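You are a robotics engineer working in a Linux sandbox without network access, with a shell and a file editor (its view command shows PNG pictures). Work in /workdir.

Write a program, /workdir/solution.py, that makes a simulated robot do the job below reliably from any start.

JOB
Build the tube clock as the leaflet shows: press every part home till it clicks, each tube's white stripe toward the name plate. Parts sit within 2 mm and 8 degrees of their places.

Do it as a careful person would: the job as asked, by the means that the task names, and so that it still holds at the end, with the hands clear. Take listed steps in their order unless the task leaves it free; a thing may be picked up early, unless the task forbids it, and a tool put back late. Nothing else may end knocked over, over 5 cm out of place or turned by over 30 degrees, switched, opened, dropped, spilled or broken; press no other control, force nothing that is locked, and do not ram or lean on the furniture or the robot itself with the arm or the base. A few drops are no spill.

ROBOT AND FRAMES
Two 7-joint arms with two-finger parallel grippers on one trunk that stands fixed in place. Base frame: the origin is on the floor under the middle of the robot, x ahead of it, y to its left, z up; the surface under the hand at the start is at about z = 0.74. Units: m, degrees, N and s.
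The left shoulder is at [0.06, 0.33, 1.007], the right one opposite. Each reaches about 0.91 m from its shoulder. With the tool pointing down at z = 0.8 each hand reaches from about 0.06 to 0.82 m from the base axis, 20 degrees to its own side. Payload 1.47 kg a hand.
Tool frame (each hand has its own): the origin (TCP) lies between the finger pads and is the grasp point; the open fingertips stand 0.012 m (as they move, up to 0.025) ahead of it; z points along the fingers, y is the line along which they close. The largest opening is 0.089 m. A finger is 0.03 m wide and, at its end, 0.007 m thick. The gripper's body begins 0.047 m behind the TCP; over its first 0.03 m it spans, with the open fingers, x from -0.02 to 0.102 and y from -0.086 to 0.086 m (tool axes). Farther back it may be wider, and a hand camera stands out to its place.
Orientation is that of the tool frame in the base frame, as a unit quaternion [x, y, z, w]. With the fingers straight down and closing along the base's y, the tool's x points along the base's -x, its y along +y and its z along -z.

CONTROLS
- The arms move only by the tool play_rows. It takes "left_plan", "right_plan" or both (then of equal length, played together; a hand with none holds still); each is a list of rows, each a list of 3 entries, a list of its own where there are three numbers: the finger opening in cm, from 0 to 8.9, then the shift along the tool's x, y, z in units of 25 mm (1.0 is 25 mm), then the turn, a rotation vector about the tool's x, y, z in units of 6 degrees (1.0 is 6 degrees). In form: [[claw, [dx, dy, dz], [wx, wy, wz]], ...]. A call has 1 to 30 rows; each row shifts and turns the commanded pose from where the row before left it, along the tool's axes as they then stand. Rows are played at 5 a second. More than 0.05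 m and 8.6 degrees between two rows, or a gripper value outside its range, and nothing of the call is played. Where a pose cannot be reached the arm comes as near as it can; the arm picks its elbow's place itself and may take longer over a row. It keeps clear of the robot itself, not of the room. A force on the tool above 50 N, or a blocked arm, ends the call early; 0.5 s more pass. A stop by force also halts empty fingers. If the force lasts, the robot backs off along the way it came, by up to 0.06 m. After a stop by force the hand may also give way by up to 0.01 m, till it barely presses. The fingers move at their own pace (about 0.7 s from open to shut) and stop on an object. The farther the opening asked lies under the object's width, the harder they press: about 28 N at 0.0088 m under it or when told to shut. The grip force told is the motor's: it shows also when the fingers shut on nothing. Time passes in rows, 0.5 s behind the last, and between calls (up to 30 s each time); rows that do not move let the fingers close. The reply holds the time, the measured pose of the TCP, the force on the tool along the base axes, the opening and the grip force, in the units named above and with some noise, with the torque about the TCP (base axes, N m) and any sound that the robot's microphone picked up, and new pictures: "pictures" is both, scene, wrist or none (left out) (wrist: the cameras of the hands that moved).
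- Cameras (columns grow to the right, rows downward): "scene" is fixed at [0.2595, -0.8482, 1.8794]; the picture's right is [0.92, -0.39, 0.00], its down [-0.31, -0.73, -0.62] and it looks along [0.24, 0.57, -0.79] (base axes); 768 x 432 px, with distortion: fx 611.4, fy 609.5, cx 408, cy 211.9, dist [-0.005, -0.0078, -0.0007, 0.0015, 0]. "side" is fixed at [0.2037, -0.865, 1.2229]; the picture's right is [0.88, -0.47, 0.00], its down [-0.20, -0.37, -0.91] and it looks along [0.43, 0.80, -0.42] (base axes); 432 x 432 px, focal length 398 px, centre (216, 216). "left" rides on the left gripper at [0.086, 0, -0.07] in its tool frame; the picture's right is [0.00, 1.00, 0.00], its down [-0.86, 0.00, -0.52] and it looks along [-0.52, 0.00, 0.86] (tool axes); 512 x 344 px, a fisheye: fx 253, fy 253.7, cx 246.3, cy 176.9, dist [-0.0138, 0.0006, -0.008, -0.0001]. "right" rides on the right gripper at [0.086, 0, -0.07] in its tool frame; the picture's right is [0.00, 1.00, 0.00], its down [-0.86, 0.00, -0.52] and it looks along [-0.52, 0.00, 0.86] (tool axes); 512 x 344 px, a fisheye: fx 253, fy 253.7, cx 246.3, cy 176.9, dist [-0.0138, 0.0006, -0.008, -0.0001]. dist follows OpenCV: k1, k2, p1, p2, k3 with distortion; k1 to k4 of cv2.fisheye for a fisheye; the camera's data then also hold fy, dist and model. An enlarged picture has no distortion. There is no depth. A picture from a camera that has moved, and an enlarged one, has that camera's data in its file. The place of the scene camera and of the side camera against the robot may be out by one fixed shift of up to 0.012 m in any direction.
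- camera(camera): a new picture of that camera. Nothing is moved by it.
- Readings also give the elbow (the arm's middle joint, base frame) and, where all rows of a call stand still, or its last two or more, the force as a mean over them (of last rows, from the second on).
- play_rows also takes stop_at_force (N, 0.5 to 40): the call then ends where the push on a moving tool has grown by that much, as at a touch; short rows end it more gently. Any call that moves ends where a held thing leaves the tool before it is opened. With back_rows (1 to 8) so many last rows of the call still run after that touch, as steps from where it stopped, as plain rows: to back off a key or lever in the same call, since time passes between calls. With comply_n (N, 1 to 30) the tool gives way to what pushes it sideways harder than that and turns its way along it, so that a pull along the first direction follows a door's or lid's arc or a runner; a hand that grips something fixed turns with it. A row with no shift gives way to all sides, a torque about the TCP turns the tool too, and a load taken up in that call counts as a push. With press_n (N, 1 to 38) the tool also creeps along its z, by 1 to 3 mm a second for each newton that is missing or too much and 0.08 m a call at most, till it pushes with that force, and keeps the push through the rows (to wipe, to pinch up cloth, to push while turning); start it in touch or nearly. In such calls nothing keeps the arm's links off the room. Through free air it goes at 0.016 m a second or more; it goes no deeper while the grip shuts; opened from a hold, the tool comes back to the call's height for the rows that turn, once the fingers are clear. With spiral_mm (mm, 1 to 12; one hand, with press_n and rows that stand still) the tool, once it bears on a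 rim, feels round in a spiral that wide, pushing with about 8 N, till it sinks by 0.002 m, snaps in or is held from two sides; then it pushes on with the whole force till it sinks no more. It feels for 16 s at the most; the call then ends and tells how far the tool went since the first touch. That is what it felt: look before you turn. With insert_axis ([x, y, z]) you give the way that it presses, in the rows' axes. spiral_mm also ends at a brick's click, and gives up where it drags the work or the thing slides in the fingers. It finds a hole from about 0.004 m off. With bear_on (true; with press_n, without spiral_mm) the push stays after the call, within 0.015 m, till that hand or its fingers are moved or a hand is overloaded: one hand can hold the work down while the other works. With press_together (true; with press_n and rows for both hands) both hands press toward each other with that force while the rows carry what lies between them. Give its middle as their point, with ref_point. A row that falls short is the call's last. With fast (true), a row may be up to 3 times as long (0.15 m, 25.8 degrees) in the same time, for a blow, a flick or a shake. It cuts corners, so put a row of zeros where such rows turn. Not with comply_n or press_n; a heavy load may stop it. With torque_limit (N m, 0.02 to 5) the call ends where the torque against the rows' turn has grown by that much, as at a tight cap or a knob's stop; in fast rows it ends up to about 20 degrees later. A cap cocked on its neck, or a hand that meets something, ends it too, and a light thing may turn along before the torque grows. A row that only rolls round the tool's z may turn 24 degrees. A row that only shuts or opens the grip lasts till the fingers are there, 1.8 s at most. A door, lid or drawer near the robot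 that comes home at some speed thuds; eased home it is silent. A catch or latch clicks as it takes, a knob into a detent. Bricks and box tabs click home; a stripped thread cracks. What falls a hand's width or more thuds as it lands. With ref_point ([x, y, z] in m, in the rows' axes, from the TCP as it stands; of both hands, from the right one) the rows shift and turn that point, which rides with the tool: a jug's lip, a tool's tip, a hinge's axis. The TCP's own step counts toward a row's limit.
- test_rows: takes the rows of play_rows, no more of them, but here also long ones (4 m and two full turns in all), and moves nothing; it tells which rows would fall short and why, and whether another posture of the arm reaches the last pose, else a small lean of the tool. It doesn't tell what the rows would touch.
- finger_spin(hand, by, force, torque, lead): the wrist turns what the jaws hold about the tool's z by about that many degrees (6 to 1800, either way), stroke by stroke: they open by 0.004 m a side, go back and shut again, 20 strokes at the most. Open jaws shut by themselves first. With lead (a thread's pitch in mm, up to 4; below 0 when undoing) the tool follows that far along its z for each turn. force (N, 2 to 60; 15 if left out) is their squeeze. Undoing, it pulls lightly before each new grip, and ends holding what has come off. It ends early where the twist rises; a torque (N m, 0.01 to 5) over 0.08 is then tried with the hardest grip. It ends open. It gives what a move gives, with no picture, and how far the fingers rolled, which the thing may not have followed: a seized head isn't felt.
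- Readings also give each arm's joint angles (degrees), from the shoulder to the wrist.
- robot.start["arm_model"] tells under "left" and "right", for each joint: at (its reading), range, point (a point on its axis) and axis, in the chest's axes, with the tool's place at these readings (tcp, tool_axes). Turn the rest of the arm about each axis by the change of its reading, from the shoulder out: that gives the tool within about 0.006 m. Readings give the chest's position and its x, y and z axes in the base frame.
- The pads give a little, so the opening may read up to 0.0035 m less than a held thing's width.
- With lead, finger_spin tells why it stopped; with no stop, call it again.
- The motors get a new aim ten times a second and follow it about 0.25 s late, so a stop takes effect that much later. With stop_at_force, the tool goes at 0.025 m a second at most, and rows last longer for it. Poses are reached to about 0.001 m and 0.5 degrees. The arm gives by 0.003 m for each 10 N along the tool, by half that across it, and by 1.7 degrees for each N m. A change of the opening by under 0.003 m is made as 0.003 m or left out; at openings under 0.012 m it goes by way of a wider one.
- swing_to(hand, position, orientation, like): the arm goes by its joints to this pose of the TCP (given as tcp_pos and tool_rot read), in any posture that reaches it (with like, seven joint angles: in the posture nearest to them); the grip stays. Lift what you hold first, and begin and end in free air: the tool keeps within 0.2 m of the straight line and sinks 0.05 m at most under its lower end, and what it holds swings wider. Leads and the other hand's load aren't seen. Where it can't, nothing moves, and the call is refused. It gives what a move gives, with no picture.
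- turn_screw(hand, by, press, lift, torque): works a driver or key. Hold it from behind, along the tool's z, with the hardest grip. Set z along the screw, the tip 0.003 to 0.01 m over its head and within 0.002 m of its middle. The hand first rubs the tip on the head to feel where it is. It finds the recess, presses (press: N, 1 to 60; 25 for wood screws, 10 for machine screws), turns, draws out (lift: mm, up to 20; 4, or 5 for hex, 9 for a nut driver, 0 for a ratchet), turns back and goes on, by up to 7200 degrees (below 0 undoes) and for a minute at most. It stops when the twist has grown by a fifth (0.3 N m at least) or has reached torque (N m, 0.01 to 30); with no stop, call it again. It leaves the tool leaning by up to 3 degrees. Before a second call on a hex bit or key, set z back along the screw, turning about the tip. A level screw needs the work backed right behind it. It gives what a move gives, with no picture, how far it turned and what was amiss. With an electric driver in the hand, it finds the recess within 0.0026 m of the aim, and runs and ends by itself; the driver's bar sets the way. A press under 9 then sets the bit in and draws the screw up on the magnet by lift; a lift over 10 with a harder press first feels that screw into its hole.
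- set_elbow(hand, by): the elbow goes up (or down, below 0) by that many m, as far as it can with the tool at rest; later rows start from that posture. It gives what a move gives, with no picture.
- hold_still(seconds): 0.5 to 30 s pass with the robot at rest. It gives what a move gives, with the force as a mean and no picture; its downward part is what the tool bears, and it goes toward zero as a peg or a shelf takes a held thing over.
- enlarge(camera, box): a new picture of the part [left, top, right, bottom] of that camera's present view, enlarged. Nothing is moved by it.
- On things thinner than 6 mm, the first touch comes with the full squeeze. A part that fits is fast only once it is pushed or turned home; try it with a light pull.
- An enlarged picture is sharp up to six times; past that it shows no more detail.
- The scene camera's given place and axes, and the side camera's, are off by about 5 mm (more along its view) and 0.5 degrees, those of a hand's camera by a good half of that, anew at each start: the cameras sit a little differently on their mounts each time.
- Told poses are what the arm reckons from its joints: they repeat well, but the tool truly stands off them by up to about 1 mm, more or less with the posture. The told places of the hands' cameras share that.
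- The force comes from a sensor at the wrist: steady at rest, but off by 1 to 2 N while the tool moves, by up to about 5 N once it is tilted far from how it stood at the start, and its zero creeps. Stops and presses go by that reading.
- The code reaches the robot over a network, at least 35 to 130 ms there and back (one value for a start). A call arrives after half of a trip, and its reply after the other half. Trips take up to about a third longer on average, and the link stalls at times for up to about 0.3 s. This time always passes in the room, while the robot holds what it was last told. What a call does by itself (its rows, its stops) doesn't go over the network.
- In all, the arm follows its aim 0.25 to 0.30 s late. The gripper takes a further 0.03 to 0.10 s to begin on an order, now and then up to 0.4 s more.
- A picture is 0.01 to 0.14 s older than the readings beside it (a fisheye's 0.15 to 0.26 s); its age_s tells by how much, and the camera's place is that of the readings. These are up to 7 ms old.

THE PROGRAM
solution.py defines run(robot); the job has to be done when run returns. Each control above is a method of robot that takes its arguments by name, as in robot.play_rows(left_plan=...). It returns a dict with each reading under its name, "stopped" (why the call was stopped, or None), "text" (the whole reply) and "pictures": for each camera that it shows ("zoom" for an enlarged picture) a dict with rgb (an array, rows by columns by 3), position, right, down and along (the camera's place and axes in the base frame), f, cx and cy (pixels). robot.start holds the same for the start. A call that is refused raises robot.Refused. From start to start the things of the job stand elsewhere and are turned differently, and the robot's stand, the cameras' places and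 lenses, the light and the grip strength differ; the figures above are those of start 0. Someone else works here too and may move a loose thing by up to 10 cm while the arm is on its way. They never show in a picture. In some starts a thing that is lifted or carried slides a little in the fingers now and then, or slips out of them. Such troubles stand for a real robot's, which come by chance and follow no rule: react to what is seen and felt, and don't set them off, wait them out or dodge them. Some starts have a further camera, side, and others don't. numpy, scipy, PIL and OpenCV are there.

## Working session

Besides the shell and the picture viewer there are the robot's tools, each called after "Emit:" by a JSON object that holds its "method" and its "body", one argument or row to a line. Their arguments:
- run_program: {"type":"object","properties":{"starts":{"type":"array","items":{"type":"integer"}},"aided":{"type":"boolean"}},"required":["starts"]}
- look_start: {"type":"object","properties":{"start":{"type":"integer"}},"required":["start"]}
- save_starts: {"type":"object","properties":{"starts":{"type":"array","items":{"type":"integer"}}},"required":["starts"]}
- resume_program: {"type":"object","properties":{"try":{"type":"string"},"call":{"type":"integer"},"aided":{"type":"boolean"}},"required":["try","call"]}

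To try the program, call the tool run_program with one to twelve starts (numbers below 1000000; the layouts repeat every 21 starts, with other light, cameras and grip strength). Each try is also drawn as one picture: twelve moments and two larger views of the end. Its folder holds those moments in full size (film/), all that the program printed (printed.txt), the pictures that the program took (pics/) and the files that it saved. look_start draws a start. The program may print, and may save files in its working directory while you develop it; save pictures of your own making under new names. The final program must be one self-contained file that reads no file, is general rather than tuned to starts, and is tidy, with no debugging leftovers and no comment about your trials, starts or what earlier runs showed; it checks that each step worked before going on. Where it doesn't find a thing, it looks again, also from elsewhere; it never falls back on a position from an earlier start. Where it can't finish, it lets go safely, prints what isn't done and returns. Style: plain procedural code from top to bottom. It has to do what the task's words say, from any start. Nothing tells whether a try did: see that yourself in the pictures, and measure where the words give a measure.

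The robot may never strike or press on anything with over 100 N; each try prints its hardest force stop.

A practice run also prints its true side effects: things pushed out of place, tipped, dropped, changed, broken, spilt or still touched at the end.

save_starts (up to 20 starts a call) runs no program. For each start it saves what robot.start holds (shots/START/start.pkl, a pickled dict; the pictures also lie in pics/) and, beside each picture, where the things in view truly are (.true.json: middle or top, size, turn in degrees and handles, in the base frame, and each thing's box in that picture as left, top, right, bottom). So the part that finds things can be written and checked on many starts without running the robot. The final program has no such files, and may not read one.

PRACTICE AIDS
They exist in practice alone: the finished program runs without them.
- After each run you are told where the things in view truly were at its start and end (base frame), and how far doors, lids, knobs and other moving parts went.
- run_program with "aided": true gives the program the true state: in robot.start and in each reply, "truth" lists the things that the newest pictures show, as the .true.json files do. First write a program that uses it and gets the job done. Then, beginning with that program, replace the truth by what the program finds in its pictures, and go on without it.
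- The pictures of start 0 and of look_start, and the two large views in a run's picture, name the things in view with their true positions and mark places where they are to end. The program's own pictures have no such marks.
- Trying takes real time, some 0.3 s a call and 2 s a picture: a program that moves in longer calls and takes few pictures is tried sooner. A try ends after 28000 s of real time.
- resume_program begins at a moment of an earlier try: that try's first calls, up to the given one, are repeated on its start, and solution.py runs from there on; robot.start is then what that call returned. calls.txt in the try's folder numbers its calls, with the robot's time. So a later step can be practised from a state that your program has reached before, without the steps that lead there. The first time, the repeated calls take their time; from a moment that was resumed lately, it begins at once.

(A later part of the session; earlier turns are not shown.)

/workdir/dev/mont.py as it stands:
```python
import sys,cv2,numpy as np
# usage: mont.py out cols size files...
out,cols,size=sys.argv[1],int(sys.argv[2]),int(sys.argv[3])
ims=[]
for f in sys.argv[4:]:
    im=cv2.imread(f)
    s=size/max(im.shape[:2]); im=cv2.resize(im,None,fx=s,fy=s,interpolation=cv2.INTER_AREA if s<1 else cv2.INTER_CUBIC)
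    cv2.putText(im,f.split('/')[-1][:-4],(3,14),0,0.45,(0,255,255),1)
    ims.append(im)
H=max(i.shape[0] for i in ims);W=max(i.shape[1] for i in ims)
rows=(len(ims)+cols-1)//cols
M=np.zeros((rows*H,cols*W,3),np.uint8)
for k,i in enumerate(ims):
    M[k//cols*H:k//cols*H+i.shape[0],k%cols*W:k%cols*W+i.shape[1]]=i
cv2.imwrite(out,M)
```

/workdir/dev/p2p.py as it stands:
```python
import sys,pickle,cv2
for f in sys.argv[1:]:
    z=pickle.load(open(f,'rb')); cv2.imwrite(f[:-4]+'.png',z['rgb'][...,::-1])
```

View /workdir/v/a.png

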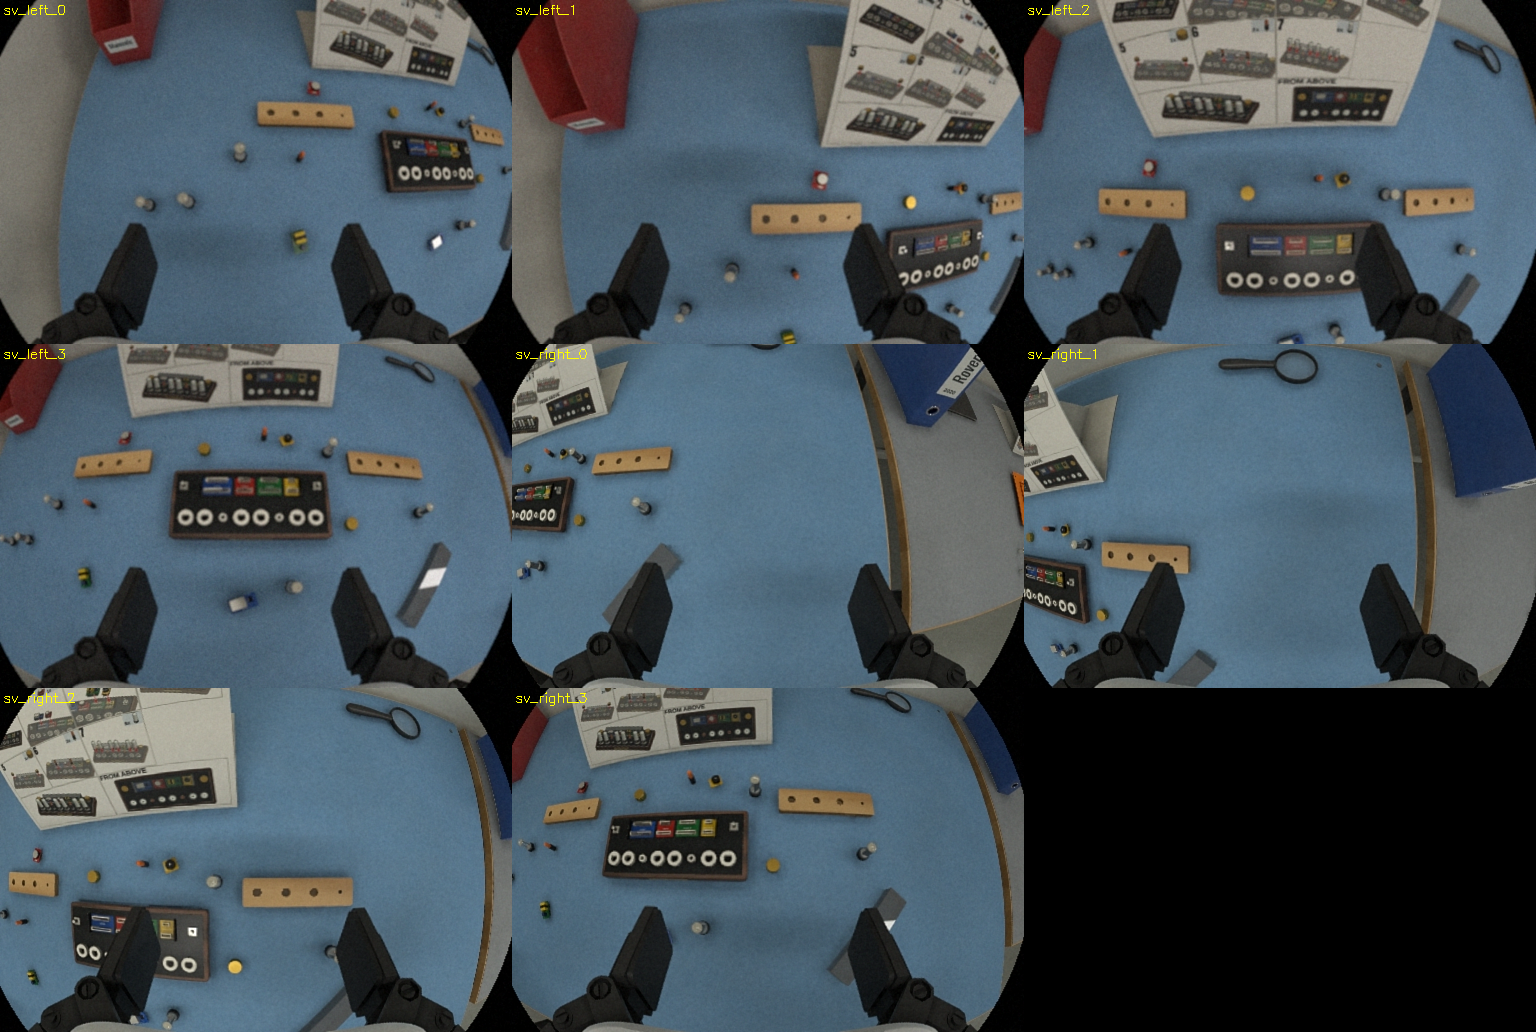

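View /workdir/v/b.png

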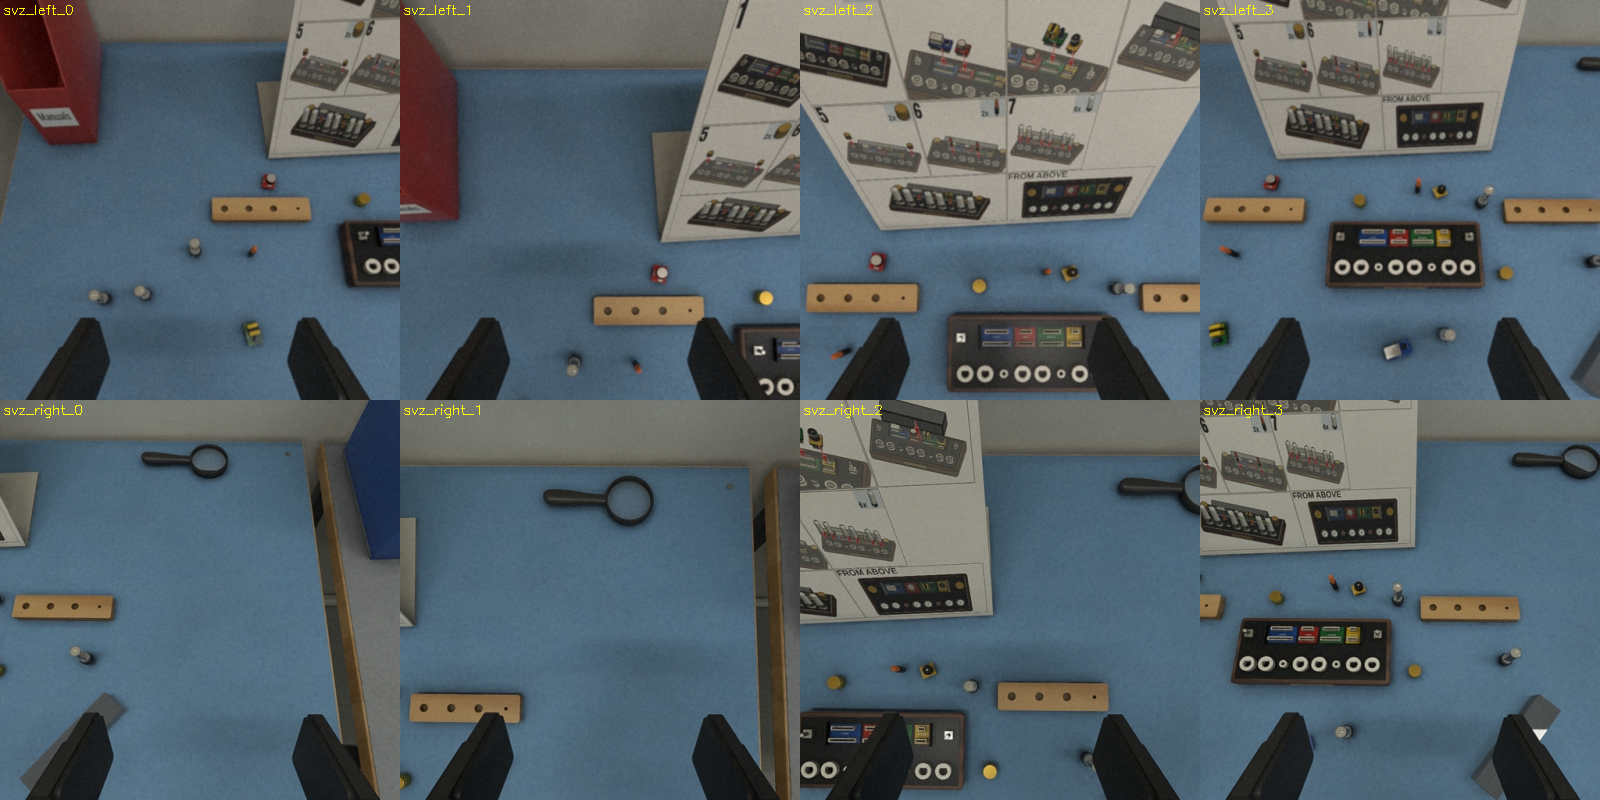

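```bash
cd /workdir; python dev/mont.py v/a.png 7 250 runs/010_start{22,27,31,33}/hov*.png; python dev/mont.py v/b.png 7 250 runs/010_start{34,35,36,39}/hov*.png
```

```text
(no output)
```

View /workdir/v/a.png

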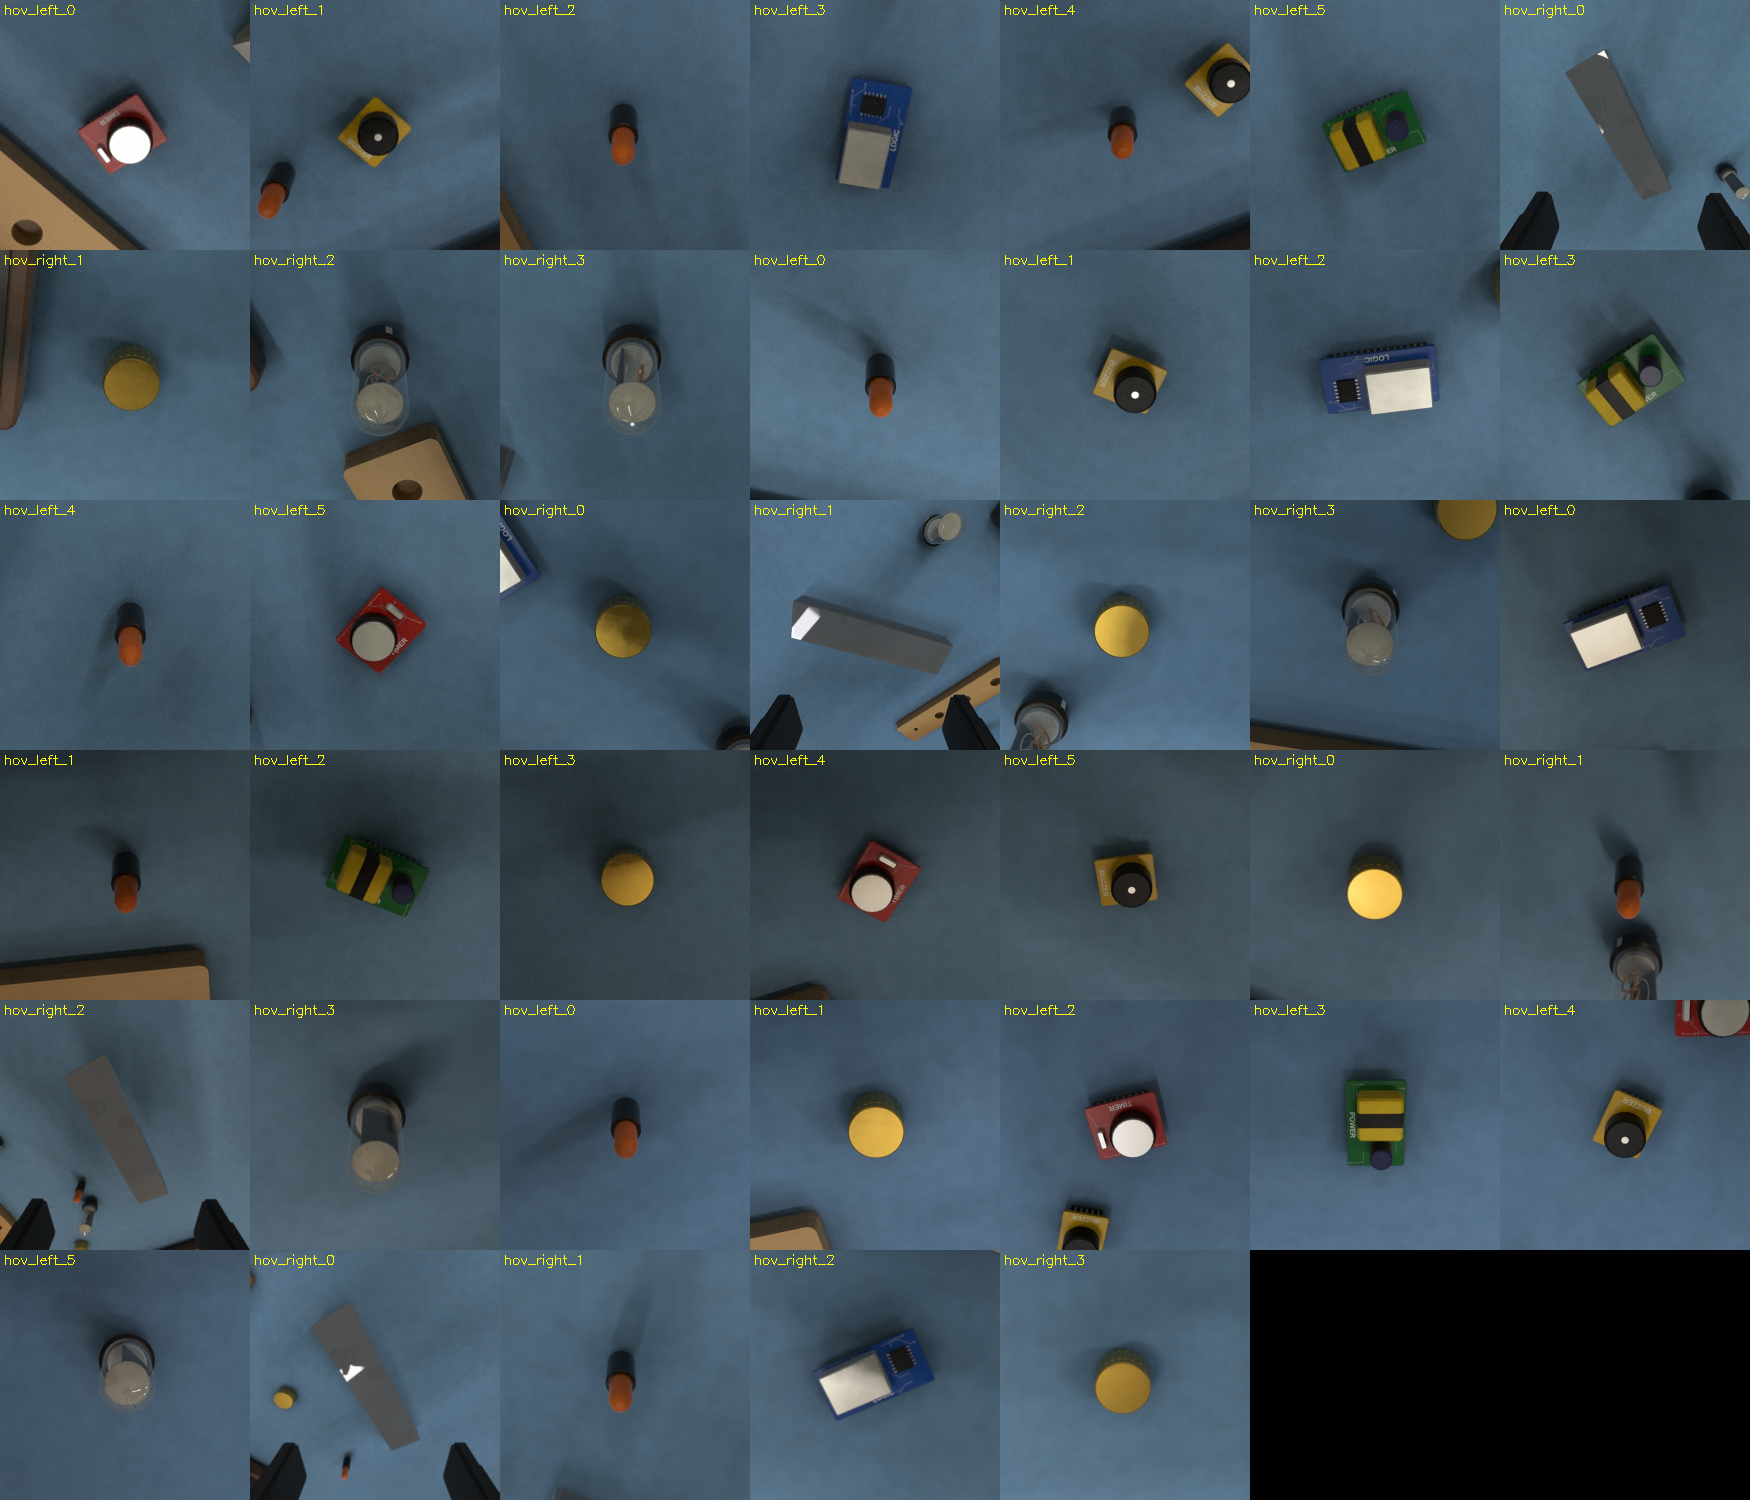

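View /workdir/v/b.png

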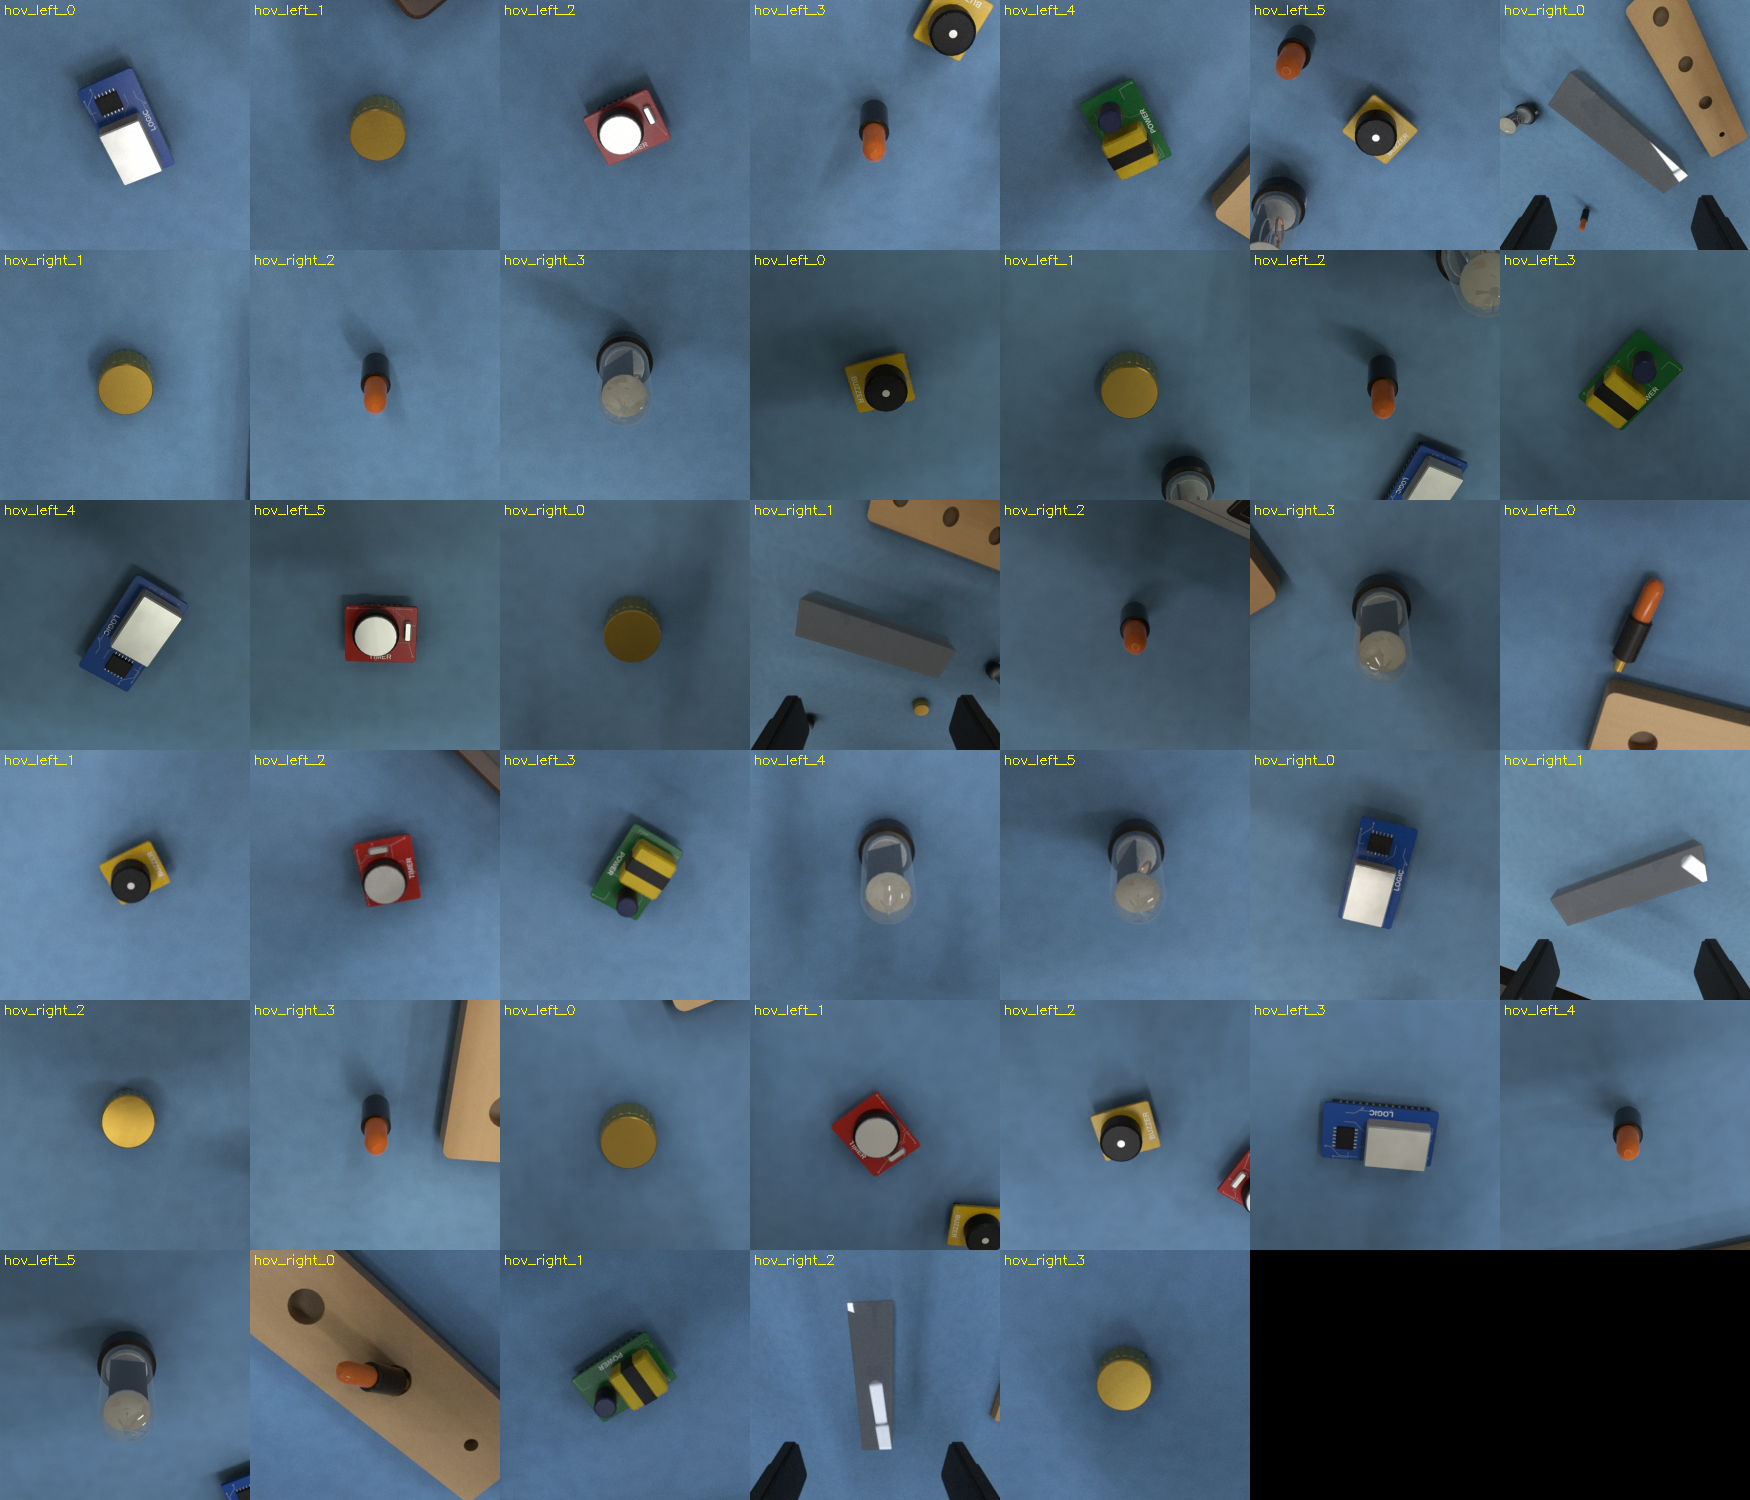

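```bash
cd /workdir; ls runs/008_start0 | head -80; python dev/p2p.py runs/008_start0/*_own.pkl;  python dev/mont.py v/a.png 4 400 runs/008_start0/*_own.png; python dev/mont.py v/b.png 4 400 runs/008_start0/g*.png
```

```text
brass_a.pkl
brass_a.png
brass_b.pkl
brass_b.png
brass_c.pkl
brass_c.png
brass_own.pkl
brass_own.png
buzzer_a.pkl
buzzer_a.png
buzzer_b.pkl
buzzer_b.png
buzzer_c.pkl
buzzer_c.png
buzzer_own.pkl
buzzer_own.png
calls.txt
film
film.png
g0.pkl
g0.png
g2.pkl
g2.png
g4.pkl
g4.png
g8.pkl
g8.png
glow_a.pkl
glow_a.png
glow_b.pkl
glow_b.png
glow_c.pkl
glow_c.png
glow_own.pkl
glow_own.png
gside.pkl
gside.png
logic_a.pkl
logic_a.png
logic_b.pkl
logic_b.png
logic_c.pkl
logic_c.png
logic_own.pkl
logic_own.png
pics
power_a.pkl
power_a.png
power_b.pkl
power_b.png
power_c.pkl
power_c.png
power_own.pkl
power_own.png
printed.txt
solution.py
timer_a.pkl
timer_a.png
timer_b.pkl
timer_b.png
timer_c.pkl
timer_c.png
timer_own.pkl
timer_own.png
```

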